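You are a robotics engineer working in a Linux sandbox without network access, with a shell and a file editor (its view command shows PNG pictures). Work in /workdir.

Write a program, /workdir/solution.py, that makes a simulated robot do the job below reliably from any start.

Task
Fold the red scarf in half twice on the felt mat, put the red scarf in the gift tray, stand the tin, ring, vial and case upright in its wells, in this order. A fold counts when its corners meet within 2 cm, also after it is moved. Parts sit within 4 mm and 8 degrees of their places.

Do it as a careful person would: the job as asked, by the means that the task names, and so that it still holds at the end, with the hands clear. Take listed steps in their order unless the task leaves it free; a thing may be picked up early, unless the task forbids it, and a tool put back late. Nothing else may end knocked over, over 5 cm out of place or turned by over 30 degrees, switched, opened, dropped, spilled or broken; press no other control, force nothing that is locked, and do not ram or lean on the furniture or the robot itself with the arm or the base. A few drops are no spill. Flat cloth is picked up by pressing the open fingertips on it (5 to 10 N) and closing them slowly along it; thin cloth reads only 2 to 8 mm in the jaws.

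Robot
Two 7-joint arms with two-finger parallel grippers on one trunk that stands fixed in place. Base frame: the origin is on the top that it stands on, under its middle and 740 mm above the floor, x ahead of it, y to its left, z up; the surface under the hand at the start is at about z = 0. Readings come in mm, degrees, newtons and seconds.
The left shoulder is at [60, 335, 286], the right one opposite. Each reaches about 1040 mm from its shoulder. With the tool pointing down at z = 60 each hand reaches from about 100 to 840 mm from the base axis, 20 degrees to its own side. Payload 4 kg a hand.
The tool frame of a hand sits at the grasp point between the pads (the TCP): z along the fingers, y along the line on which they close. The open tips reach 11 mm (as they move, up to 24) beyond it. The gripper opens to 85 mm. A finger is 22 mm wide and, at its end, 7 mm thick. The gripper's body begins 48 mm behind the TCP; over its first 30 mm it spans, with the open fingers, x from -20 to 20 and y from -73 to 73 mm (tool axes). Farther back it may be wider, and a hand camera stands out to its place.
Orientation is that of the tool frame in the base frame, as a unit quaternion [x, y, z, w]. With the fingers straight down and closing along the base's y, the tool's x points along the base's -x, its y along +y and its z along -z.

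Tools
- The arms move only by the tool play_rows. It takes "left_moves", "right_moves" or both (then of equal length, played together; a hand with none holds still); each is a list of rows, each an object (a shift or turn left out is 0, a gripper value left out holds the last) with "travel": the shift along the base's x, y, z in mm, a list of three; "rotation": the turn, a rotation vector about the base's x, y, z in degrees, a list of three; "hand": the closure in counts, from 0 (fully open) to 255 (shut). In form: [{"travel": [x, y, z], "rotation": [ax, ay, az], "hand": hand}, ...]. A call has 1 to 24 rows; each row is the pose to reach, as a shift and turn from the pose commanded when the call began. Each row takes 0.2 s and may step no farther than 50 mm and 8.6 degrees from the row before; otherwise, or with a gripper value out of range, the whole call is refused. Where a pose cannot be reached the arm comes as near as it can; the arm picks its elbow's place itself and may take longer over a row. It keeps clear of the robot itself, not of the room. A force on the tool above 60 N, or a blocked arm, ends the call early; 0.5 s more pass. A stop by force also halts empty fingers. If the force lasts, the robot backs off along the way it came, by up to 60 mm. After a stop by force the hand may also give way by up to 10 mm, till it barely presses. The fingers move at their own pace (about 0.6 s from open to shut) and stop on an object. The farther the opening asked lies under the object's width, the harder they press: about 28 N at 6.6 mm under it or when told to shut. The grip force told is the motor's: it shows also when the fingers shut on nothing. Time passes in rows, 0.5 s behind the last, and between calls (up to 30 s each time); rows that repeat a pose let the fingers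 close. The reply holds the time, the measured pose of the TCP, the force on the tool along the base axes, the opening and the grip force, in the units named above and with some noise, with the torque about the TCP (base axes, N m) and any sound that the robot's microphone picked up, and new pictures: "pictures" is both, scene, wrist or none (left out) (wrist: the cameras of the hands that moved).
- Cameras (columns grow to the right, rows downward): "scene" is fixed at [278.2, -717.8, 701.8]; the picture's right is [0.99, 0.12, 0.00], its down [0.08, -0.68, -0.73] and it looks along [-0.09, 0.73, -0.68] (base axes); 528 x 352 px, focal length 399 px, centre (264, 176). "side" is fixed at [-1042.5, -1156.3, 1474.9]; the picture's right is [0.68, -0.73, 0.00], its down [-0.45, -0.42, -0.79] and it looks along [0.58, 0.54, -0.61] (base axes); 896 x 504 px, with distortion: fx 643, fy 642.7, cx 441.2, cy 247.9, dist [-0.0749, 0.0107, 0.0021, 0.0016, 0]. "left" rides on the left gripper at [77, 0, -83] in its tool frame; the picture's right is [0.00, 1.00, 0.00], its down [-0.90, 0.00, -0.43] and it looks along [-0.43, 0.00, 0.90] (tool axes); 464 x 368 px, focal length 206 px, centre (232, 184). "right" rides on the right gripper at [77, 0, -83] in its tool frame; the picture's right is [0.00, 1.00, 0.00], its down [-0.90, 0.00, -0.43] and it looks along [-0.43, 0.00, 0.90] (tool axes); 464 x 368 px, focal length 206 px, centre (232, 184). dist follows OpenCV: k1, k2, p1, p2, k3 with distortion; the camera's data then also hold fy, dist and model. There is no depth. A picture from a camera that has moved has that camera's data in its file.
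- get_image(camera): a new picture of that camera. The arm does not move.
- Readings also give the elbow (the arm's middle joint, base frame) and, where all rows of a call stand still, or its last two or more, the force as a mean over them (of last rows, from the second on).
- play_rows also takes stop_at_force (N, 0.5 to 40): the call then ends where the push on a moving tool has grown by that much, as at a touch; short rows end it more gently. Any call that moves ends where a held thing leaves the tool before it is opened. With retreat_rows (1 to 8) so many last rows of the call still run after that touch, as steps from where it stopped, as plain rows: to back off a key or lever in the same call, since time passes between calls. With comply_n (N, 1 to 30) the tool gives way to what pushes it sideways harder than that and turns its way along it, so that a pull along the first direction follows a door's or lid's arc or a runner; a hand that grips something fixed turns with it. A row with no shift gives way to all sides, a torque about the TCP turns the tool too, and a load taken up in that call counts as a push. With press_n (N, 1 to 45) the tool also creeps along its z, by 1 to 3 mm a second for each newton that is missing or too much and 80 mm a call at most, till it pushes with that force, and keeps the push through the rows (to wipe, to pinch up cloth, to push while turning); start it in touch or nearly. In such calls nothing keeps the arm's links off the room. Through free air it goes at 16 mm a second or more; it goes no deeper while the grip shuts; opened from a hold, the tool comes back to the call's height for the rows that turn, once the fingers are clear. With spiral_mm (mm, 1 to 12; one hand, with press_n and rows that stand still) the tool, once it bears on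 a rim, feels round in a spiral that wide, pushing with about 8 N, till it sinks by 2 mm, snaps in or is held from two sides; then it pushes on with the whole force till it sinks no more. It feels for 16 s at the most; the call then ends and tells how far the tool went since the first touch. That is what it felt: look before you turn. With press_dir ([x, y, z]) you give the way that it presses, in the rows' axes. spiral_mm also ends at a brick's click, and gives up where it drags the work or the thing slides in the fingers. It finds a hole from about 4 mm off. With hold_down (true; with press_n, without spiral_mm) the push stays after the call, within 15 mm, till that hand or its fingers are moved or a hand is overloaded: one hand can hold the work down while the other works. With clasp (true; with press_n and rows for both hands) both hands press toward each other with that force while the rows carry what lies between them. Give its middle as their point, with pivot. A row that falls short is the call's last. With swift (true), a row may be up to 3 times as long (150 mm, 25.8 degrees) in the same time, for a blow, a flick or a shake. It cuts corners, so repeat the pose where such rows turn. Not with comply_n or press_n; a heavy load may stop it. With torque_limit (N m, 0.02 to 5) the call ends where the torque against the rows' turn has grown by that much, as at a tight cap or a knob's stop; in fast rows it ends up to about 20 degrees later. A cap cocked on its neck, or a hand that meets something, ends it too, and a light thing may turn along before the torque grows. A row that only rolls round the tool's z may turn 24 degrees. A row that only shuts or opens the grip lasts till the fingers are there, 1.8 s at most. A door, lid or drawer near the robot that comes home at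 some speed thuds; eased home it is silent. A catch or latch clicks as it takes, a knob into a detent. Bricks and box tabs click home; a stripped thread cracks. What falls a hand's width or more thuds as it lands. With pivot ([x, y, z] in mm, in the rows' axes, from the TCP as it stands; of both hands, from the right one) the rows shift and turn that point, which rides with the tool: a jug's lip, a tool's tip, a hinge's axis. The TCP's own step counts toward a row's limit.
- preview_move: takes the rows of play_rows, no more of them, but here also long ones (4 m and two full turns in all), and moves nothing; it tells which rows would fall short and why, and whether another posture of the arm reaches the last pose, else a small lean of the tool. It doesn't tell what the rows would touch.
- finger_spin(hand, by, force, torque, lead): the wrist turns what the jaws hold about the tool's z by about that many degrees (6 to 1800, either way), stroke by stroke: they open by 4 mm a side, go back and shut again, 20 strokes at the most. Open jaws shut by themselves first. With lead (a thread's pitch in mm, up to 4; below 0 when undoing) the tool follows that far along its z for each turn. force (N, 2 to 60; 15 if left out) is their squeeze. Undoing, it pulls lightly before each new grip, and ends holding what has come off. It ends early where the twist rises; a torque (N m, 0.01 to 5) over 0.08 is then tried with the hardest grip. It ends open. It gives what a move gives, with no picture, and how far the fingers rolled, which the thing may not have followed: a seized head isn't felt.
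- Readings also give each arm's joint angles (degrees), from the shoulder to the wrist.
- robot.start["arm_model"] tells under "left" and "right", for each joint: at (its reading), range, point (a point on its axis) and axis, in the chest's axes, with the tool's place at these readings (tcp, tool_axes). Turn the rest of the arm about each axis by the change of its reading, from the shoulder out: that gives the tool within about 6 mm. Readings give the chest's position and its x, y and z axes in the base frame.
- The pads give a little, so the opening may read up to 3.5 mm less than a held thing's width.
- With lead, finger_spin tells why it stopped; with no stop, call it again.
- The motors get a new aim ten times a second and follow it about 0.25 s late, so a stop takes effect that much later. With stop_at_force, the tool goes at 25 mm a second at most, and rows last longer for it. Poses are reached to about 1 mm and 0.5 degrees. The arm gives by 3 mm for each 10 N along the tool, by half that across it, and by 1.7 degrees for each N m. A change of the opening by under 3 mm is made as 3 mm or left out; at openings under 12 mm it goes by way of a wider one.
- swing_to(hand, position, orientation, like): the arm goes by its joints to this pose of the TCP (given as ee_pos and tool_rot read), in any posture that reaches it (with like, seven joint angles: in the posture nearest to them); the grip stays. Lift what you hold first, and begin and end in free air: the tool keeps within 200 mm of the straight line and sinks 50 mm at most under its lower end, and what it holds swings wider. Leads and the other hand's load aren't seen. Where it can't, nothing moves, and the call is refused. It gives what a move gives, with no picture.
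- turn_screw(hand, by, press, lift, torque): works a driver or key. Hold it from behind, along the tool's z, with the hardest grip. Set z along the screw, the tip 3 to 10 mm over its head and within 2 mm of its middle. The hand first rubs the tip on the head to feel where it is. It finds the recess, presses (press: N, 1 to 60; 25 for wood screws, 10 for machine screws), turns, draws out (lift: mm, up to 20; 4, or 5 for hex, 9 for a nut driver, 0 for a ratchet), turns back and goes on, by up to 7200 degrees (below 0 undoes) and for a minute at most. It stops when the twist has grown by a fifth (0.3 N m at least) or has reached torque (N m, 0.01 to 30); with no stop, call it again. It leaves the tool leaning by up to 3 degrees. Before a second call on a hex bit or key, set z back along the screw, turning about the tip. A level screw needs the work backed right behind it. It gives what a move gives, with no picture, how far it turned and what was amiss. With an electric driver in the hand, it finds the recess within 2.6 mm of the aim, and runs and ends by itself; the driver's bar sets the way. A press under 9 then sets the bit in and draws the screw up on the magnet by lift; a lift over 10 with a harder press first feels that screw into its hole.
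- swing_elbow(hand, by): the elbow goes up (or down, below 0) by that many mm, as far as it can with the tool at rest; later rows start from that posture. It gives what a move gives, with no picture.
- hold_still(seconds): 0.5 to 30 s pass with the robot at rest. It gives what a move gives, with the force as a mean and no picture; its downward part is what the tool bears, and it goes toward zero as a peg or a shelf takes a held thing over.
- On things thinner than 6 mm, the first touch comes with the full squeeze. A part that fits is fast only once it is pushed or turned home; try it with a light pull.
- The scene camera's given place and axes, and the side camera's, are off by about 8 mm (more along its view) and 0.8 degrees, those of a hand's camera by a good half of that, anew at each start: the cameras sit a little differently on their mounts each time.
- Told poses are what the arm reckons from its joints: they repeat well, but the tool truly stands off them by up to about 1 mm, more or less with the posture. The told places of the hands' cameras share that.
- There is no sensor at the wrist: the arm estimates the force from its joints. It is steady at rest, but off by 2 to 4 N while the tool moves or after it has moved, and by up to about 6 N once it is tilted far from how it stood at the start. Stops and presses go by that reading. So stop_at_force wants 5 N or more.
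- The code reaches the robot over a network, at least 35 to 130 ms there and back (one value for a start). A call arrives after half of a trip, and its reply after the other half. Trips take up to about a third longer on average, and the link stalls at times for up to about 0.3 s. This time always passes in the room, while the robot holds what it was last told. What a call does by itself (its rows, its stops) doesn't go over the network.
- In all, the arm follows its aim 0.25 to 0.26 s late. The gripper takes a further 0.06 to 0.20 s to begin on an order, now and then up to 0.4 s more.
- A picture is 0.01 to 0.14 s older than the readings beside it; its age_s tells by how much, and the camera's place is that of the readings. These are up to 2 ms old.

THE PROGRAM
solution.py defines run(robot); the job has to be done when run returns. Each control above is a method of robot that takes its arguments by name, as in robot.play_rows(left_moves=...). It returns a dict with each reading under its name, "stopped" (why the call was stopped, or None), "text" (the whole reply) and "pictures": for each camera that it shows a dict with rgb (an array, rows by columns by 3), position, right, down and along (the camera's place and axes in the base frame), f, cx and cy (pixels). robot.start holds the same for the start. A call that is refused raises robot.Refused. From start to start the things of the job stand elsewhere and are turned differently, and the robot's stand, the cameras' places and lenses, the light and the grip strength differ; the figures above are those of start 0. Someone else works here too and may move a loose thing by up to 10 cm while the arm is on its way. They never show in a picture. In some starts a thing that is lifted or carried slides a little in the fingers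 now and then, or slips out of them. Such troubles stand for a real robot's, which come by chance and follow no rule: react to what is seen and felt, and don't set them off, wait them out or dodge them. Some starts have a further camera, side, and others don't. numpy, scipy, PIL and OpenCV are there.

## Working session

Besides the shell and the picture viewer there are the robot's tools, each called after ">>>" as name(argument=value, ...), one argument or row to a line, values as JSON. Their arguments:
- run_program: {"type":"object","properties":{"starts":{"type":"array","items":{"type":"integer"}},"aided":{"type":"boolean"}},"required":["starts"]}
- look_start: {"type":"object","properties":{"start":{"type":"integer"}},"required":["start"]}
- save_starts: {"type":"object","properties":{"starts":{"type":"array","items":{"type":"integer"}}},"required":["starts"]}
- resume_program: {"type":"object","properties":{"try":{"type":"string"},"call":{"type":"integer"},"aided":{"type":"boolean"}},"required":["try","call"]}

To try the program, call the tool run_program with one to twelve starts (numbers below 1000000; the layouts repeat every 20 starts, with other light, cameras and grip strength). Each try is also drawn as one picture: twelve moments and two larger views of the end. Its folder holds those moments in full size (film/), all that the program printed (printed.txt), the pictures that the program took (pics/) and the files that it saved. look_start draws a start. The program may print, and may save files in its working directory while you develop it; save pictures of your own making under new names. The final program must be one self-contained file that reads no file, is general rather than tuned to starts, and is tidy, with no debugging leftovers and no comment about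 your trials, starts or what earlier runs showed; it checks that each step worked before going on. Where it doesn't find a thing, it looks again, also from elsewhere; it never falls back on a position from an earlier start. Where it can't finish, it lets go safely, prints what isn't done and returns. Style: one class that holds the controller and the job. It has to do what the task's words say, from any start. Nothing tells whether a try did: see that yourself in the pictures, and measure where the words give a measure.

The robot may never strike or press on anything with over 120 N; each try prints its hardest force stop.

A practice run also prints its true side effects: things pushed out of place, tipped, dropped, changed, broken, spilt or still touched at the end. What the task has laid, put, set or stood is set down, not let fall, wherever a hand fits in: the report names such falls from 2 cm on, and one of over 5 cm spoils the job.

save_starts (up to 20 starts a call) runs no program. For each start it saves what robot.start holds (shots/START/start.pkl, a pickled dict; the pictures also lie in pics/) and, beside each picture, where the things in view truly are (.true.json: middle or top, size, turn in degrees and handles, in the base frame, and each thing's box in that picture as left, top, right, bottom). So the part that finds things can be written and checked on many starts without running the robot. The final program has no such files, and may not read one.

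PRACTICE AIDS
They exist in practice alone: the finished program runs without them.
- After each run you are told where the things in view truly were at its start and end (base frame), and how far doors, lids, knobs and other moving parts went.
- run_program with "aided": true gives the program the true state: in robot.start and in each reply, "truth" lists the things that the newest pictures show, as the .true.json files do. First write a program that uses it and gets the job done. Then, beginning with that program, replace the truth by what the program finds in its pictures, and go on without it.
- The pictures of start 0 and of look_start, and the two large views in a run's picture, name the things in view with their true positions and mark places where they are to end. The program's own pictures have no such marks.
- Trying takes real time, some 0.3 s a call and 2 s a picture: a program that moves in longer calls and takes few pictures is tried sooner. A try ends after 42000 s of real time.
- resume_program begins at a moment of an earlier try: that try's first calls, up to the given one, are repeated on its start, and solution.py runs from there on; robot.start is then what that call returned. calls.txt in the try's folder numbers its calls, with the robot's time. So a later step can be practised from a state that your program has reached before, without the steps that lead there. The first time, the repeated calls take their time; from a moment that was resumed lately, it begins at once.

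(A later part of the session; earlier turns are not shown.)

```bash
cd /workdir
for f in runs/057_start*/log.txt runs/055_start*/log.txt; do grep ' plough \]' $f | grep -E 'F\[[-0-9]+,[-0-9]+,1[0-9]\] w6' | head -1 | sed 's/.* r\[/[/; s/ g.*//' ; done | tr '\n' ';'; echo; grep -h ' pick \]' runs/109_start4[12]/log.txt | sed 's/ q\[[^]]*\]//' | grep -v ' g[01] ' | cut -c1-150 | head -14; grep -h 'R in_hand' runs/109_start*/log.txt runs/057_start*/log.txt | awk '{print $3,$5,$6,$8}' | grep case | tr '\n' ';'
```

```text
[458.1,-81.9,21.5] F[-2,-7,12] w66.4;[455.5,-102.7,24.6] F[-1,-2,11] w64.8;[458.6,-160.4,21.8] F[2,-6,12] w66.5;[457.7,-75.2,22.6] F[2,-6,12] w66.0;[457.0,-72.8,23.8] F[1,-4,11] w66.0;[451.5,-66.7,22.1] F[0,-4,10] w65.9;[409.1,-17.2,28.9] F[3,-3,13] w6.8;[454.5,-74.2,23.5] F[2,-4,10] w66.0;[454.2,110.6,21.8] F[-2,-6,11] w66.8;[459.4,152.4,21.8] F[0,-7,10] w66.8;[454.8,-68.7,23.5] F[2,-3,11] w65.5;[450.3,154.8,22.7] F[-1,-6,10] w66.7;[449.8,154.0,22.7] F[-2,-5,10] w65.9;[451.5,158.8,22.3] F[1,-3,11] w67.3;[398.6,214.7,28.4] F[2,-4,12] w6.4;[451.1,156.1,21.7] F[1,-7,11] w68.0;[456.6,158.6,22.4] F[1,-6,10] w66.8;[454.0,158.3,22.2] F[0,-3,11] w67.7;[454.0,158.9,22.1] F[0,-7,11] w68.0;[449.8,156.9,23.7] F[1,-6,11] w65.6;[456.6,154.0,24.2] F[0,-5,12] w66.0;
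[81 pick ] r1 t=175.9 r[220.7,-317.5,83.1] F[1,1,1] w66.0 g0
[82 pick ] r2 t=178.5 r[219.1,-318.4,32.2] F[0,0,1] w66.0 g0
[83 pick ] r2 t=180.2 r[219.1,-318.3,32.4] F[0,-1,3] w49.2 g42 tin[217,-319,13]y50t0
[84 pick ] r2 t=181.5 r[220.1,-317.2,77.5] F[3,-1,0] w49.2 g42 tin[218,-318,58]y50t0
[106 pick ] r1 t=212.5 r[303.4,-301.5,84.6] F[2,-1,1] w48.3 g0
[107 pick ] r2 t=215.2 r[302.2,-301.6,33.3] F[2,-1,1] w48.3 g0
[108 pick ] r2 t=216.8 r[302.2,-301.5,33.5] F[2,-1,1] w32.0 g43 ring[303,-302,13]y-33t0
[109 pick ] r2 t=218.2 r[303.2,-301.2,76.9] F[1,-1,0] w32.0 g42 ring[304,-301,57]y-33t0
[128 pick ] r1 t=245.9 r[503.7,-314.4,84.2] F[1,-1,1] w39.1 g0
[129 pick ] r2 t=248.5 r[504.4,-315.3,33.6] F[0,-1,2] w39.1 g0
[130 pick ] r2 t=250.0 r[504.4,-315.3,33.6] F[0,-1,2] w22.8 g42 vial[505,-315,21]y84t0
[131 pick ] r2 t=251.4 r[503.0,-314.5,78.0] F[1,-1,0] w22.8 g42 vial[504,-314,65]y84t0
[150 pick ] r1 t=281.3 r[394.9,-307.0,83.5] F[1,1,1] w60.5 g0
[151 pick ] r2 t=283.9 r[396.0,-306.8,32.1] F[0,0,2] w60.5 g0
case [0.0,0.0,-1.4] 0.44 [0.7,0.4,-0.2];case [0.0,0.0,-2.0] 0.42 [1.5,0.1,-0.2];case [0.0,0.0,-5.5] 0.39 [-0.3,0.8,0.4];case [0.0,0.0,-6.4] 0.4 [-0.3,0.4,-0.1];case [0.0,0.0,-5.5] 0.42 [-0.3,1.1,0.1];case [0.0,0.0,-4.6] 0.42 [0.4,0.1,0.6];case [0.0,0.0,-5.1] 0.38 [-0.6,0.6,0.2];case [0.0,0.0,-8.8] 0.38 [-0.0,1.6,-0.1];case [0.0,0.0,-4.9] 0.41 [-0.4,0.4,-0.1];case [0.0,0.0,-4.9] 0.41 [-0.3,0.4,-0.3];case [0.0,0.0,-4.4] 0.39 [-0.3,0.3,0.5];case [0.0,0.0,-4.7] 0.41 [0.5,-0.0,0.1];case [0.0,0.0,-5.0] 0.39 [-0.2,0.4,0.6];case [0.0,0.0,-0.1] 0.56 [-0.2,-0.0,0.0];case [0.0,0.0,-0.9] 0.49 [-0.0,0.2,0.5];case [0.0,0.0,-0.1] 0.77 [0.1,-0.8,0.7];case [0.0,0.0,-0.1] 0.68 [-0.8,-0.0,-0.1];case [0.0,0.0,0.1] 0.55 [0.1,0.2,0.6];case [0.0,0.0,-0.3] 0.43 [-0.8,0.3,0.3];case [0.0,0.0,-0.4]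 0.48 [-0.1,-0.7,-0.6];case [0.0,0.0,-0.5] 0.47 [-0.9,0.1,-0.0];case [0.0,0.0,0.2] 0.62 [-0.2,-1.4,-0.5];case [0.0,0.0,-0.0] 0.57 [-1.0,0.4,0.3];case [0.0,0.0,-0.5] 0.71 [-0.2,0.6,0.4];case [0.0,0.0,-0.2] 0.51 [-0.4,0.3,-0.1];case [0.0,0.0,0.0] 0.83 [1.0,-0.1,0.0];case [0.0,0.0,-0.3] 0.82 [0.3,-0.3,0.4];case [0.0,0.0,-0.1] 0.53 [-0.4,0.3,-0.1];case [0.0,0.0,0.3] 0.84 [-0.3,-0.4,0.7];case [0.0,0.0,-0.2] 0.64 [0.6,-0.8,0.4];case [0.0,0.0,-1.0] 0.45 [0.4,-0.4,-0.7];case [0.0,0.0,-0.2] 0.67 [-0.3,0.0,-0.1];case [0.0,0.0,-0.8] 0.53 [-0.2,-0.3,-0.5];case [0.0,0.0,-0.1] 0.8 [-0.5,-0.3,0.4];case [0.0,0.0,-1.3] 0.78 [0.4,-0.5,0.4];case [0.0,0.0,-0.7] 0.58 [1.3,-1.3,0.7];case [0.0,0.0,-1.2] 0.5 [1.6,-0.0,-0.3];case [0.0,0.0,-0.4] 0.41 [0.2,0.5,-0.5];case [0.0,0.0,-0.9] 0.47 [0.8,-0.4,0.2];case [0.0,0.0,-0.0] 0.59 [0.3,-0.2,0.3];case [0.0,0.0,0.1] 0.6 [-0.4,1.0,-0.2];case [0.0,0.0,0.7] 0.76 [-1.3,-0.2,0.1];case [0.0,0.0,0.3] 0.6 [-1.2,0.3,0.6];case [0.0,0.0,0.5] 0.58 [-0.2,-0.3,0.3];case [0.0,0.0,0.8] 0.56 [-0.9,-0.2,0.5];case [0.0,0.0,-0.5] 0.68 [0.1,0.1,0.5];case [0.0,0.0,0.2] 0.6 [1.0,0.4,0.5];case [0.0,0.0,-0.2] 0.85 [0.3,0.4,-0.5];case [0.0,0.0,-0.3] 0.91 [-0.0,0.5,0.1];case [0.0,0.0,-0.1] 0.68 [0.4,0.2,0.4];case [0.0,0.0,-0.1] 0.6 [0.4,-0.2,0.3];
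```

```bash
cd /workdir && wc -l dev/p*.py dev/wrap.py dev/exp10.py && cat dev/p0_head.py dev/p1_motion.py
```

```text
   71 dev/p0_head.py
  187 dev/p1_motion.py
  266 dev/p2_vision.py
  277 dev/p3_cloth.py
  252 dev/p4_parts.py
   11 dev/pin.py
   92 dev/wrap.py
   55 dev/exp10.py
 1211 total
"""Fold the red scarf twice, lay it in the gift tray and stand four parts in the tray's wells.

Lengths are in mm, angles in degrees, forces in newtons, all in the base frame unless said otherwise.
A hand's yaw is 0 with its camera toward -x and its jaws closing along y; its tilt leans it toward its camera.
The pose of a thing is (x, y, z of its foot, roll, pitch, yaw).
"""
import cv2
import numpy as np
from scipy.ndimage import map_coordinates, maximum_filter
from scipy.optimize import least_squares
from scipy.spatial.transform import Rotation as Rot

SIDES = {"left": 1, "right": -1}
UP = np.array([0.0, 0.0, 1.0])
DOWN = Rot.from_quat([0, 1, 0, 0])
WRIST = 309.0                   # from the TCP back to the wrist's centre
NEAR, FAR = 258.0, 712.0        # distances of the wrist from the shoulder at which the arm works well

SCARF, MAT = 360.0, 3.5         # side of the scarf, height at which it lies
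PINCH, HALF = 164.5, 162.0      # from the scarf's middle to each hand when it pinches, and when it carries
FLIP = (    # the second fold's arc about the middle of the first crease: bearing, elevation, radius, roll of the hand
    (89, 15, 163, 1), (85, 27, 163, 4), (76, 38, 165, 12), (62, 44, 167, 24), (42, 45, 172, 39), (20, 44, 180, 49),
    (0, 43, 187, 52), (-17, 42, 191, 42), (-32, 38, 194, 34), (-45, 34, 195, 24), (-55, 28, 194, 17),
    (-64, 22, 188, 12), (-73, 17, 177, 8), (-90, 7, 163, 0))
LEAD = 25.0                     # the hand turns this far ahead of that arc, so that the inner layer comes along
SPAN, BIAS = 32.0, 5.0          # opening of the jaws for that pinch, and their turn against the edge
NUDGE, GATHER = 44.0, 64.0      # how far the four corners are pushed together, and the opening that takes them
ROLL = 5.0                      # lifts the inner finger clear of the cloth while the outer one pushes
DROOP = 180.0                   # length of the folded scarf as it hangs from its corners
INSERT_TOP, WELL_FLOOR = 16.0, 8.0
BAY = 147.0                     # from the row of wells to the middle of the tray's free bay
PARTS = {                       # width, height, place of the well along the row; in the order of the task
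    "tin": (50.0, 25.0, 74.0),
    "ring": (32.0, 26.0, 16.5),
    "vial": (23.0, 42.0, -27.5),
    "case": (44.0, 29.0, -77.0),
}
OPEN_BY = 16.0                  # the jaws come down this much wider than the part
HOVERS = (110.0, 55.0)          # heights over the grasp from which a part is looked at
CARRY = 44.0                    # least height of a carried part's foot

# Pictures are read in three tones: log brightness, log red over green and log blue over green.
LIGHT, RED, BLUE = np.eye(3)
CUES = {    # the tone in which a part stands out, that patch's size and height, and its ranges of red and blue
    "tin": (RED + BLUE, 20.0, 25.0, (0.04, 0.65), (-0.14, 0.22)),
    "ring": (-LIGHT, 9.0, 26.0, (0.11, 1.2), (-1.3, -0.08)),
    "vial": (-RED - 0.5 * BLUE, 8.0, 24.0, (-1.0, 0.15), (-1.5, -0.2)),
    "case": (BLUE - RED, 24.0, 22.0, (-0.8, -0.04), (0.15, 1.2)),
}
LIKELY = 0.42                   # share of a part's edges that must show from afar, to go and look closer
SURE = {"tin": 0.45, "ring": 0.7, "vial": 0.48, "case": 0.62}       # the share that must show from close by


class Job:
    """Controller and job. A step that cannot be done raises RuntimeError, which work() reports."""

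    def __init__(self, robot):
        self.robot = robot
        self.now = robot.start
        self.model = {s: {k: np.array(v, float) for k, v in robot.start["arm_model"][s].items()} for s in SIDES}
        self.chest = np.array(robot.start["chest position"], float)
        self.chest_axes = np.array(robot.start["chest axes"], float).T
        self.shoulder = {s: self.chest + self.chest_axes @ (self.model[s]["point"][0] * (1, 1, 0)) for s in SIDES}
        self.mount = {s: np.zeros(6) for s in SIDES}
        self.strength = {}
        self.scarf = {}
        self.insert = None
        self.loose = {}
        self.astray = None
        self.done = []

    # ------------------------------------------------------------------ readings and kinematics

    def call(self, name, **args):
        self.now = getattr(self.robot, name)(**args)
        return self.now

    def pos(self, side):
        return np.array(self.now[side + "_ee_pos"], float)

    def ori(self, side):
        return Rot.from_quat(self.now[side + "_tool_rot"])

    def width(self, side):
        return float(self.now[side + "_width"])

    @staticmethod
    def tool(yaw, tilt=0.0):
        return Rot.from_euler("z", yaw, degrees=True) * DOWN * Rot.from_euler("y", -tilt, degrees=True)

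    @staticmethod
    def counts(width):
        return int(round(np.clip(255 * (1 - width / 85.0), 0, 255)))

    @staticmethod
    def tip(width):
        """How far the fingertips reach beyond the TCP at this opening."""
        return 24.0 - 13.0 * (width / 85.0) ** 2

    def wrist(self, side, pos, rot):
        """The wrist's centre, seen from the shoulder."""
        return pos - WRIST * rot.apply(UP) - self.shoulder[side]

    def strain(self, side, pos, rot):
        """How far the wrist would be outside the room in which the arm works well."""
        reach = self.wrist(side, pos, rot)
        distance = np.linalg.norm(reach)
        return max(0.0, NEAR - distance, distance - FAR, 190.0 - np.linalg.norm(reach[:2]))

    def leaning(self, side, pos, yaw, toward=None):
        """The pose at pos that leans no more than its reach asks, along the arm or along the bearing given."""
        pos = np.array(pos, float)
        toward = self.bearing(pos - self.shoulder[side]) if toward is None else toward
        hinge = np.r_[self.heading(toward + 90), 0]
        turns = [Rot.from_rotvec(hinge * np.radians(lean)) * self.tool(yaw) for lean in sorted(range(-36, 37), key=abs)]
        return pos, min(turns, key=lambda rot: self.strain(side, pos, rot))

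    def within(self, side, point, least, most):
        """The point, shifted along the arm until it lies between these distances from the shoulder."""
        out = point - self.shoulder[side][:2]
        return point + out * (np.clip(np.linalg.norm(out), least, most) / np.linalg.norm(out) - 1)

    def chain(self, side, joints):
        """TCP, tool axes, and a point and the axis of each joint."""
        model = self.model[side]
        turn, shift = self.chest_axes, self.chest
        points, axes = np.empty((7, 3)), np.empty((7, 3))
        steps = Rot.from_rotvec(model["axis"] * np.radians(joints - model["at"])[:, None]).as_matrix()
        for i in range(7):
            points[i] = turn @ model["point"][i] + shift
            axes[i] = turn @ model["axis"][i]
            turn = turn @ steps[i]
            shift = points[i] - turn @ model["point"][i]
        return turn @ model["tcp"] + shift, turn @ model["tool_axes"].T, points, axes

    def posture(self, side, pos, rot):
        """Joint angles that reach a pose with the elbow up, or None."""
        model, goal = self.model[side], rot.as_matrix()
        low, high = model["range"].T + np.array([[1.5], [-1.5]])
        joints = np.array([self.bearing(self.wrist(side, pos, rot)) * np.sign(model["axis"][0][2]), 25, 0, 100, 0, 55, 0])
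        _, facing, _, axes = self.chain(side, joints)
        twist = Rot.from_matrix(goal @ facing.T).as_quat()
        joints[6] = (np.degrees(2 * np.arctan2(twist[:3] @ axes[6], twist[3])) + 180) % 360 - 180
        for step in range(60):
            joints = np.clip(joints, low, high)
            tcp, facing, points, axes = self.chain(side, joints)
            error = np.r_[(pos - tcp) / 300.0, Rot.from_matrix(goal @ facing.T).as_rotvec()]
            if step > 5 and np.abs(error).max() < 2e-3:
                return joints
            jacobian = np.vstack([np.cross(axes, tcp - points).T / 300.0, axes.T])
            inverse = jacobian.T @ np.linalg.inv(jacobian @ jacobian.T + 2e-3 * np.eye(6))
            upright = -0.3 * np.radians(joints) * (np.arange(7) == 2) * (step < 25)
            change = inverse @ error + upright - inverse @ (jacobian @ upright)
            joints = joints + np.degrees(change * min(1.0, 0.4 / max(np.abs(change).max(), 1e-9)))
        return None

    def stance(self, side, pos, rot):
        """A pose as the wrist's radius and bearing about the shoulder, height, unwrapped yaw and the hand's lean."""
        reach = self.wrist(side, pos, rot)
        _, _, z, w = (DOWN.inv() * rot).as_quat()
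        bearing = self.bearing(reach)
        yaw = bearing + (-np.degrees(2 * np.arctan2(z, w)) - bearing) % 360
        lean = np.degrees((self.tool(yaw).inv() * rot).as_rotvec())
        return np.r_[np.linalg.norm(reach[:2]), bearing, pos[2], yaw, lean[:2]]

    def from_stance(self, side, stance):
        radius, bearing, z, yaw = stance[:4]
        rot = self.tool(yaw) * Rot.from_rotvec(np.radians(np.r_[stance[4:], 0]))
        return np.r_[self.shoulder[side][:2] + radius * self.heading(bearing) + WRIST * rot.apply(UP)[:2], z], rot

    # ------------------------------------------------------------------ moving

    def rows(self, rows, **options):
        return self.call("play_rows", **{side + "_moves": r for side, r in rows.items()}, **options)

    def grip(self, sides, *widths):
        self.rows({side: [{"hand": self.counts(w)} for w in widths] for side in sides})

    def spaced(self, paths, step):
        """Rows of poses through the waypoints of each hand; a waypoint is a position or (position, rotation)."""
        last = {side: (self.pos(side), self.ori(side)) for side in paths}
        rows = []
        for waypoints in zip(*paths.values()):
            goal = {s: w if isinstance(w, tuple) else (w, last[s][1]) for s, w in zip(paths, waypoints)}
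            legs = {s: (goal[s][0] - last[s][0], (goal[s][1] * last[s][1].inv()).as_rotvec()) for s in paths}
            count = max(1, *(int(np.ceil(max(np.linalg.norm(shift) / step, np.degrees(np.linalg.norm(turn)) / 8.0)))
                             for shift, turn in legs.values()))
            rows += [{s: (last[s][0] + f * shift, Rot.from_rotvec(f * turn) * last[s][1])
                      for s, (shift, turn) in legs.items()} for f in np.arange(1, count + 1) / count]
            last = goal
        return rows

    def near(self, side, pos, rot, distance=6.0):
        return (np.linalg.norm(self.pos(side) - pos) < distance
                and np.degrees((rot * self.ori(side).inv()).magnitude()) < distance / 2)

    def follow(self, rows, grip=None, **options):
        """Plays rows of poses; tells whether the hands got through them."""
        hand = {} if grip is None else {"hand": self.counts(grip)}
        while rows:
            batch, rows = rows[:24], rows[24:]
            moves = {}
            for side in batch[0]:
                here, back = self.pos(side), self.ori(side).inv()
                moves[side] = [{"travel": (row[side][0] - here).tolist(),
                                "rotation": np.degrees((row[side][1] * back).as_rotvec()).tolist(), **hand}
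                               for row in batch]
            if self.rows(moves, **options)["stopped"] or not all(self.near(s, *p, 8.0) for s, p in batch[-1].items()):
                return False
            rows = rows and self.spaced({side: [row[side] for row in rows] for side in rows[0]}, 49.0)
        return True

    def move(self, paths, step=45.0, **options):
        return self.follow(self.spaced(paths, step), **options)

    def swing(self, side, pos, rot):
        """Goes by the joints, to an elbow-up posture where there is one."""
        like = self.posture(side, pos, rot)
        try:
            self.call("swing_to", hand=side, position=pos.tolist(), orientation=rot.as_quat().tolist(),
                      **({} if like is None else {"like": like.tolist()}))
        except self.robot.Refused:
            return False
        return self.near(side, pos, rot)

    def orbit(self, side, pos, rot, step=40.0):
        """Poses round the shoulder, the way that keeps the wrist within its reach and its range of turn."""
        start, end = self.stance(side, self.pos(side), self.ori(side)), self.stance(side, pos, rot)
        span = end - start
        length = np.linalg.norm([span[0], np.radians(span[1]) * max(start[0], end[0]), span[2]])
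        count = int(max(length / step, np.linalg.norm(span[3:]) / 7.5)) + 1
        return [self.from_stance(side, start + span * (k + 1) / count) for k in range(count)]

    def travel(self, side, pos, rot, **options):
        """Takes an empty hand through free air."""
        if self.move({side: self.orbit(side, pos, rot)}, step=48.0, **options):
            return True
        self.rise(side, 200.0)
        return (self.swing(side, np.r_[pos[:2], max(pos[2], 160.0)], rot)
                and self.move({side: [(pos, rot)]}, **options))

    def rise(self, side, z, **options):
        if self.pos(side)[2] < z - 3:
            self.move({side: [np.r_[self.pos(side)[:2], z]]}, **options)

    def view_from(self, side, point, z, yaw):
        """A view from a pose in free air, or None where the hand does not get there."""
        if self.travel(side, *self.leaning(side, np.r_[point, z], yaw), grip=85.0):
            return self.look(side)
        return None

    def park(self, side):
        """Takes a hand up and over to its own side of the scarf."""
        sign = SIDES[side]
        aside = sign * max(335.0, sign * self.scarf[side][1] + 200.0)
        if not self.travel(side, *self.leaning(side, [350.0, aside, 360.0], 180.0), grip=85.0):
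            raise RuntimeError(f"the {side} hand cannot get out of the way")
```

```bash
cd /workdir && cat dev/p3_cloth.py
```

```text
    # ------------------------------------------------------------------ finding the work

    def survey(self):
        """Finds the scarf and the tray, and learns from the scarf's hem how each camera sits on its hand."""
        self.grip(SIDES, 0, 0)
        self.strength = {side: self.now[side + "_grip_force"] for side in SIDES}
        for side in SIDES:
            self.rise(side, 330.0)
        self.grip(SIDES, 85.0)
        for side, sign in SIDES.items():
            if not self.swing(side, *self.leaning(side, [380.0, sign * 270.0, 400.0], 180.0)):
                raise RuntimeError(f"the {side} hand cannot get over the table")
        views = {side: [self.look(side)] for side in SIDES}
        square = self.flat_scarf(views["left"] + views["right"])
        for side, point in (("left", (420, 100)), ("left", (420, 480)), ("right", (420, -100)), ("right", (420, -480))):
            if square is None:
                views[side] += filter(None, [self.view_from(side, point, 400.0, 180.0)])
                square = self.flat_scarf(views[side][-1:])
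        if square is None:
            raise RuntimeError("the flat scarf is not in sight")
        self.scarf = {side: square for side in SIDES}
        self.park("right")
        for side in SIDES:
            self.study_scarf(side, views[side])
            self.park(side)
        self.find_tray(self.mounted(views["right"][0], self.mount["right"]))

    def study_scarf(self, side, views):
        sign = SIDES[side]
        for _ in range(3):
            middle, angle = self.scarf[side][:2], self.scarf[side][2]
            for offset, z, yaw, reach in (((0, 0), 340, 180, 590), ((0, 150), 200, 180 + 90 * sign, 620),
                                          ((110, 160), 140, 180, 660), ((-90, 120), 220, 180 - 90 * sign, 620)):
                point = self.within(side, middle + self.turned([offset[0], sign * offset[1]], angle), 220, reach)
                views = views + list(filter(None, [self.view_from(side, point, z, yaw + angle)]))
            mount, square, error = self.calibrate(views, self.scarf[side])
            if error < 1.5 and len(views) > 2:
                self.mount[side], self.scarf[side] = mount, square
                return
            views, self.scarf[side] = [], square
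        raise RuntimeError("the views of the scarf do not agree")

    def find_tray(self, view=None):
        """Finds the insert from above, then measures its wells from two sides."""
        rough = view and self.find_insert(view)
        for point in ((380, -200), (330, -450), (250, -650), (520, -400)):
            if rough is None:
                view = self.view_from("right", point, 380.0, 180.0)
                rough = view and self.find_insert(view)
        if rough is None:
            raise RuntimeError("the gift tray is not in sight")
        self.insert = rough

    # ------------------------------------------------------------------ handling cloth

    def press(self, rows, force):
        self.rows(rows, press_n=force, press_dir=[0, 0, -1])

    def shut(self, sides):
        """Shuts the jaws on cloth. Jaws that stall on the mat are eased off it until they bite."""
        self.grip(sides, 0)
        for _ in range(4):
            sides = [side for side in sides if self.now[side + "_grip_force"] < 0.7 * self.strength[side]]
            if sides:
                self.rows({side: [{"travel": [0, 0, 2.0], "hand": 255}] * 4 for side in sides})

    def squeeze(self, sides, start, end, force, rows=1):
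        """Changes the opening while the fingertips stay pressed on the mat."""
        self.press({side: [{"hand": self.counts(w), "travel": [0, 0, self.tip(w) - self.tip(start)]}
                           for w in np.linspace(start, end, rows + 1)[1:]] for side in sides}, force)

    def ridge(self, side, outward):
        """How deep the hem is notched between the fingers, as it is where the cloth has risen between them."""
        view = self.look(side)
        along, out = np.meshgrid(np.arange(-36.0, 37.0), np.arange(-5.0, 40.0, 0.5), indexing="ij")
        points = self.pos(side)[:2] + self.turned(np.dstack([out, along]), outward)
        tones = self.sample(view["tones"], self.project(view, np.dstack([points, np.full(out.shape, MAT)])))
        hem, along = np.where((tones[..., 1] > 0.55) & (tones[..., 2] > -0.3), out, -5.0).max(1), along[:, 0]
        beside = np.abs(along) > 20
        return (np.polyval(np.polyfit(along[beside], hem[beside], 1), along) - hem)[np.abs(along) < 8].max()

    def pinch(self, spots, angle):
        """Presses the open fingertips on at each hand's spot by an edge and closes them on a ridge of cloth."""
        empty = list(spots)
        force = float(np.clip(1.45 * np.mean(list(self.strength.values())), 22, 42))    # more would slow the jaws
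        for attempt in range(4):
            landing = MAT + 1.3 + self.tip(SPAN)
            turn = {side: self.tool(angle + 180 + 90 * SIDES[side] + BIAS + 2 * attempt) for side in empty}
            if not self.move({side: [(np.r_[spots[side], landing + above], turn[side]) for above in (20, 0)]
                              for side in empty}, grip=SPAN):
                raise RuntimeError("the fingers cannot get down to the scarf")
            self.press({side: [{}] * 4 for side in empty}, force)
            self.squeeze(empty, SPAN, 15.0, force)
            self.press({side: [{}] * 3 for side in empty}, 8.0)
            risen = [side for side in empty if self.ridge(side, angle + 90 * SIDES[side]) > 2.3 or attempt > 1]
            flat = [side for side in empty if side not in risen]
            if risen:
                self.squeeze(risen, 15.0, 4.5, 8.0)
                self.shut(risen)
            if flat:
                self.squeeze(flat, 15.0, SPAN, 6.0, rows=4)
            empty = flat + [side for side in risen if self.width(side) < 1.0]
            if not empty:
                return
            self.move({side: [self.pos(side) + 20 * UP] for side in empty})
        raise RuntimeError("the fingers get no hold of the scarf")

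    def carry_cloth(self, paths, step):
        """Moves hands that hold cloth. A stop for a lost load counts only if the jaws are empty too."""
        rows = self.spaced(paths, step)
        for _ in range(4):
            arrived = self.follow(rows)
            if min(self.width(side) for side in paths) < 0.25:
                raise RuntimeError("the scarf slipped out of the fingers")
            if arrived:
                return
            side = next(iter(paths))
            passed = int(np.argmin([np.linalg.norm(row[side][0] - self.pos(side)) for row in rows]))
            rows = self.spaced({side: [row[side] for row in rows[passed:]] for side in paths}, 49.0)
        raise RuntimeError("the hands cannot carry the scarf on")

    def cloth_outline(self, view, z):
        """The scarf's outline on the level z."""
        contours = cv2.findContours(self.cloth(view), cv2.RETR_EXTERNAL, cv2.CHAIN_APPROX_NONE)[0]
        if not contours or len(contours[0]) < 40:
            raise RuntimeError("the scarf is not where it was laid")
        return self.ground(view, contours[0][:, 0].astype(float), z)

    @staticmethod
    def corner(outline, signs):
        """Where the outermost edges meet at the corner that points along these signs of x and y."""
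        points = outline * signs
        tip = points[points.sum(1).argmax()]
        return points[np.linalg.norm(points - tip, axis=1) < 25].max(0) * signs

    def fold_once(self):
        """Lifts the scarf by the middles of two opposite edges and lays it down halved. Both hands keep hold."""
        middle, angle = self.scarf["left"][:2], self.scarf["left"][2]
        spots = {side: self.scarf[side][:2] + self.turned([0, sign * PINCH], self.scarf[side][2])
                 for side, sign in SIDES.items()}
        for side, sign in SIDES.items():
            if not self.travel(side, np.r_[spots[side], 130.0], self.tool(angle + 180 + 90 * sign)):
                raise RuntimeError("the scarf's edge is out of reach")
        self.pinch(spots, angle)

        def both(waypoints):
            return {side: [self.leaning(side, np.r_[point + self.turned([0, sign * HALF], angle), z],
                                        angle + 180 + 90 * sign, angle + 90) for point, z in waypoints]
                    for side, sign in SIDES.items()}

        hang = middle + self.turned([590.0 - middle[0], np.clip(100.0 - middle[1], -25, 110)], angle)
        self.carry_cloth(both([(middle, 100), (middle, 235), ((middle + hang) / 2, 235), (hang, 235)]), 35.0)
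        self.rows({side: [{}] * 5 for side in SIDES})
        back = -self.heading(angle)
        self.carry_cloth(both([(hang + back * run, z) for run, z in ((30, 222), (55, 190), (255, 50), (280, 36))]), 25.0)
        return hang + back * 280, angle

    def fold_again(self, crease, angle):
        """The left hand turns its end of the crease over onto the other one. Gives the open corner."""
        def at(x, y, z):
            return np.r_[crease + self.turned([x, y], angle), z]

        self.grip(["right"], 26.0)
        self.move({"right": [at(-5, -HALF, 110)]})
        half = self.turned(self.outline_from(at(150, -100, 240), angle) - crease, -angle)
        far, near = self.corner(half, (1, 1)), self.corner(half, (1, -1))
        shift = np.clip(self.flip_shift(far, near), -25, 25)
        self.travel("right", *self.leaning("right", at(110, -HALF - 300, 240), 180.0))
        path = []
        for bearing, elevation, radius, roll in FLIP:
            out, up = radius * self.heading(elevation)
            rot = (Rot.from_rotvec(np.r_[self.heading(bearing + angle), 0] * np.radians(roll))
                   * self.tool(180.0 + angle + bearing - LEAD * self.heading(bearing)[0]))
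            point = at(*(out * self.heading(bearing) + shift * (90 - bearing) / 180), MAT + 0.5 + up)
            path.append((point - 16 * rot.apply(UP), rot))
        self.carry_cloth({"left": path}, 25.0)
        self.grip(["left"], 26.0)
        self.move({"left": [self.pos("left") + 70 * UP, at(80, -60, 190)]})
        self.park("left")
        return self.open_corner(at(*near, 0)[:2], angle)

    def outline_from(self, pos, angle):
        view = self.view_from("right", self.within("right", pos[:2], 250, 660), pos[2], 180.0 + angle)
        if view is None:
            raise RuntimeError("the right hand cannot get over the scarf to look at it")
        return self.cloth_outline(view, MAT + 1)

    def open_corner(self, expected, angle):
        outline = self.outline_from(np.r_[expected + self.turned([-50, 20], angle), 130.0], angle)
        return self.turned(self.corner(self.turned(outline, -angle), (1, -1)), angle)

    def flip_shift(self, far, near):
        """Where the hand has to end so that the far corners come down on the near ones."""
        ahead, aside = near[0] - far[0] + 3.5, far[1] + near[1] + 6.5
        return 0.8 * ahead, 0.8 * (aside - ahead)

    def blade(self, point, bearing, width, roll):
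        """The right hand's pose when its outer finger stands on the mat at point and faces along the bearing."""
        ahead = np.r_[self.heading(bearing), 0]
        lean = Rot.from_rotvec(np.cross(ahead, UP) * np.radians(roll))
        rot = lean * self.tool(bearing + 90)
        edge = np.r_[point, MAT + 7 * np.sin(np.radians(roll))]
        return edge + lean.apply(ahead) * width / 2 - rot.apply(UP) * self.tip(width), rot

    def plough(self, stations):
        """Slides the outer finger over the mat through stations (x, y, bearing, opening, roll), pushing the cloth."""
        stations = np.array(stations, float)
        start, rot = self.blade(stations[0, :2], *stations[0, 2:])
        self.rise("right", 60.0)
        if not (self.travel("right", start + 35 * UP, rot, grip=stations[0, 3])
                and self.move({"right": [(start + 1.5 * UP, rot)]})):
            raise RuntimeError("the fingers cannot get down beside the scarf's corner")
        self.press({"right": [{}] * 5}, 12.0)
        rows = []
        for a, b in zip(stations, stations[1:]):
            for station in np.linspace(a, b, int(np.ceil((np.abs(b - a) / (20, 20, 7, 16, 4)).max())) + 1)[1:]:
                pos, turn = self.blade(station[:2], *station[2:])
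                rows.append({"hand": self.counts(station[3]), "travel": (pos - start).tolist(),
                             "rotation": np.degrees((turn * rot.inv()).as_rotvec()).tolist()})
        self.press({"right": rows}, 12.0)

    def gather(self, point, bearing, span):
        """Stations that close the jaws along the bearing, the inner finger standing still, from this opening."""
        return [(*(point + self.heading(bearing) * (span - width)), bearing, width, roll)
                for width, roll in ((span, ROLL), (32.0, ROLL), (12.0, 0.0), (6.0, 0.0))]

    def take_corners(self, corner, angle):
        """Pushes the four corners together along the diagonal and gathers them into the right hand."""
        bearing = 135.0 + angle
        inward = self.heading(bearing)
        for _ in range(3):
            self.plough([(*(corner - 6 * inward), bearing, GATHER, ROLL)]
                        + self.gather(corner + NUDGE * inward, bearing, GATHER))
            self.shut(["right"])
            spot = self.pos("right")
            lift = [spot + np.r_[inward * run, up] for run, up in ((3, 15), (20, 40), (55, 55))]
            self.move({"right": lift}, step=15.0)
            if self.width("right") > 0.25 and not self.left_behind(spot):
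                return
            self.move({"right": [spot + np.r_[-inward * run, up] for run, up in ((0, 45), (25, 20), (25, 4))]}, step=15.0)
            self.grip(["right"], 15, 25)
            self.rise("right", 100.0)
            corner = self.open_corner(corner, angle)
        raise RuntimeError("the fingers do not get all layers of the scarf")

    def left_behind(self, spot):
        """Whether cloth still lies at the spot from which the corners were lifted."""
        view = self.look("right")
        return self.sample(self.cloth(view).astype(float), self.project(view, np.r_[spot[:2], MAT][None]))[0] > 0.5

    def stow_scarf(self, corner, angle):
        """Lets the folded scarf hang from its four corners and lays it in the bay along a diagonal."""
        self.take_corners(corner, angle)
        here, inward = self.pos("right")[:2], self.heading(135.0 + angle)
        self.carry_cloth({"right": [self.leaning("right", np.r_[here + inward * run, z], 225.0 + angle)
                                    for run, z in ((45, 170), (60, DROOP + 90))]}, 30.0)
        bay = self.insert[:2] + self.turned([0, BAY + 3], self.insert[5])
        trail = max((self.insert[5] + a for a in (135.0, 45.0)), key=lambda a: min(
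            np.linalg.norm(bay + run * self.heading(a) - self.shoulder["right"][:2]) for run in (124, -46)))
        bay += self.turned([12 * self.heading(trail - self.insert[5])[0], 0], self.insert[5])

        def over(run, z):
            return self.leaning("right", np.r_[bay + run * self.heading(trail), z], trail + 90)

        self.carry_cloth({"right": self.orbit("right", *over(124, DROOP + 90), step=28.0)}, 45.0)
        self.rows({"right": [{}] * 5})
        self.carry_cloth({"right": [over(*p) for p in ((124, DROOP + 35), (104, DROOP + 5), (-11, 62), (-46, 32))]}, 20.0)
        self.grip(["right"], 15, 25)
        self.move({"right": [self.pos("right") + 30 * UP, over(-36, 110)]})
        view = self.view_from("right", self.within("right", bay, 260, 640), 220.0, 180.0)
        x, y = self.turned(self.cloth_outline(view, 10.0) - self.insert[:2], -self.insert[5]).T
        self.report_bay(x, y)
        if np.abs(x).max() > 118 or np.abs(y - BAY).max() > 118:
            raise RuntimeError("the scarf does not lie inside the tray's bay")

    def report_bay(self, x, y):
        pass
```

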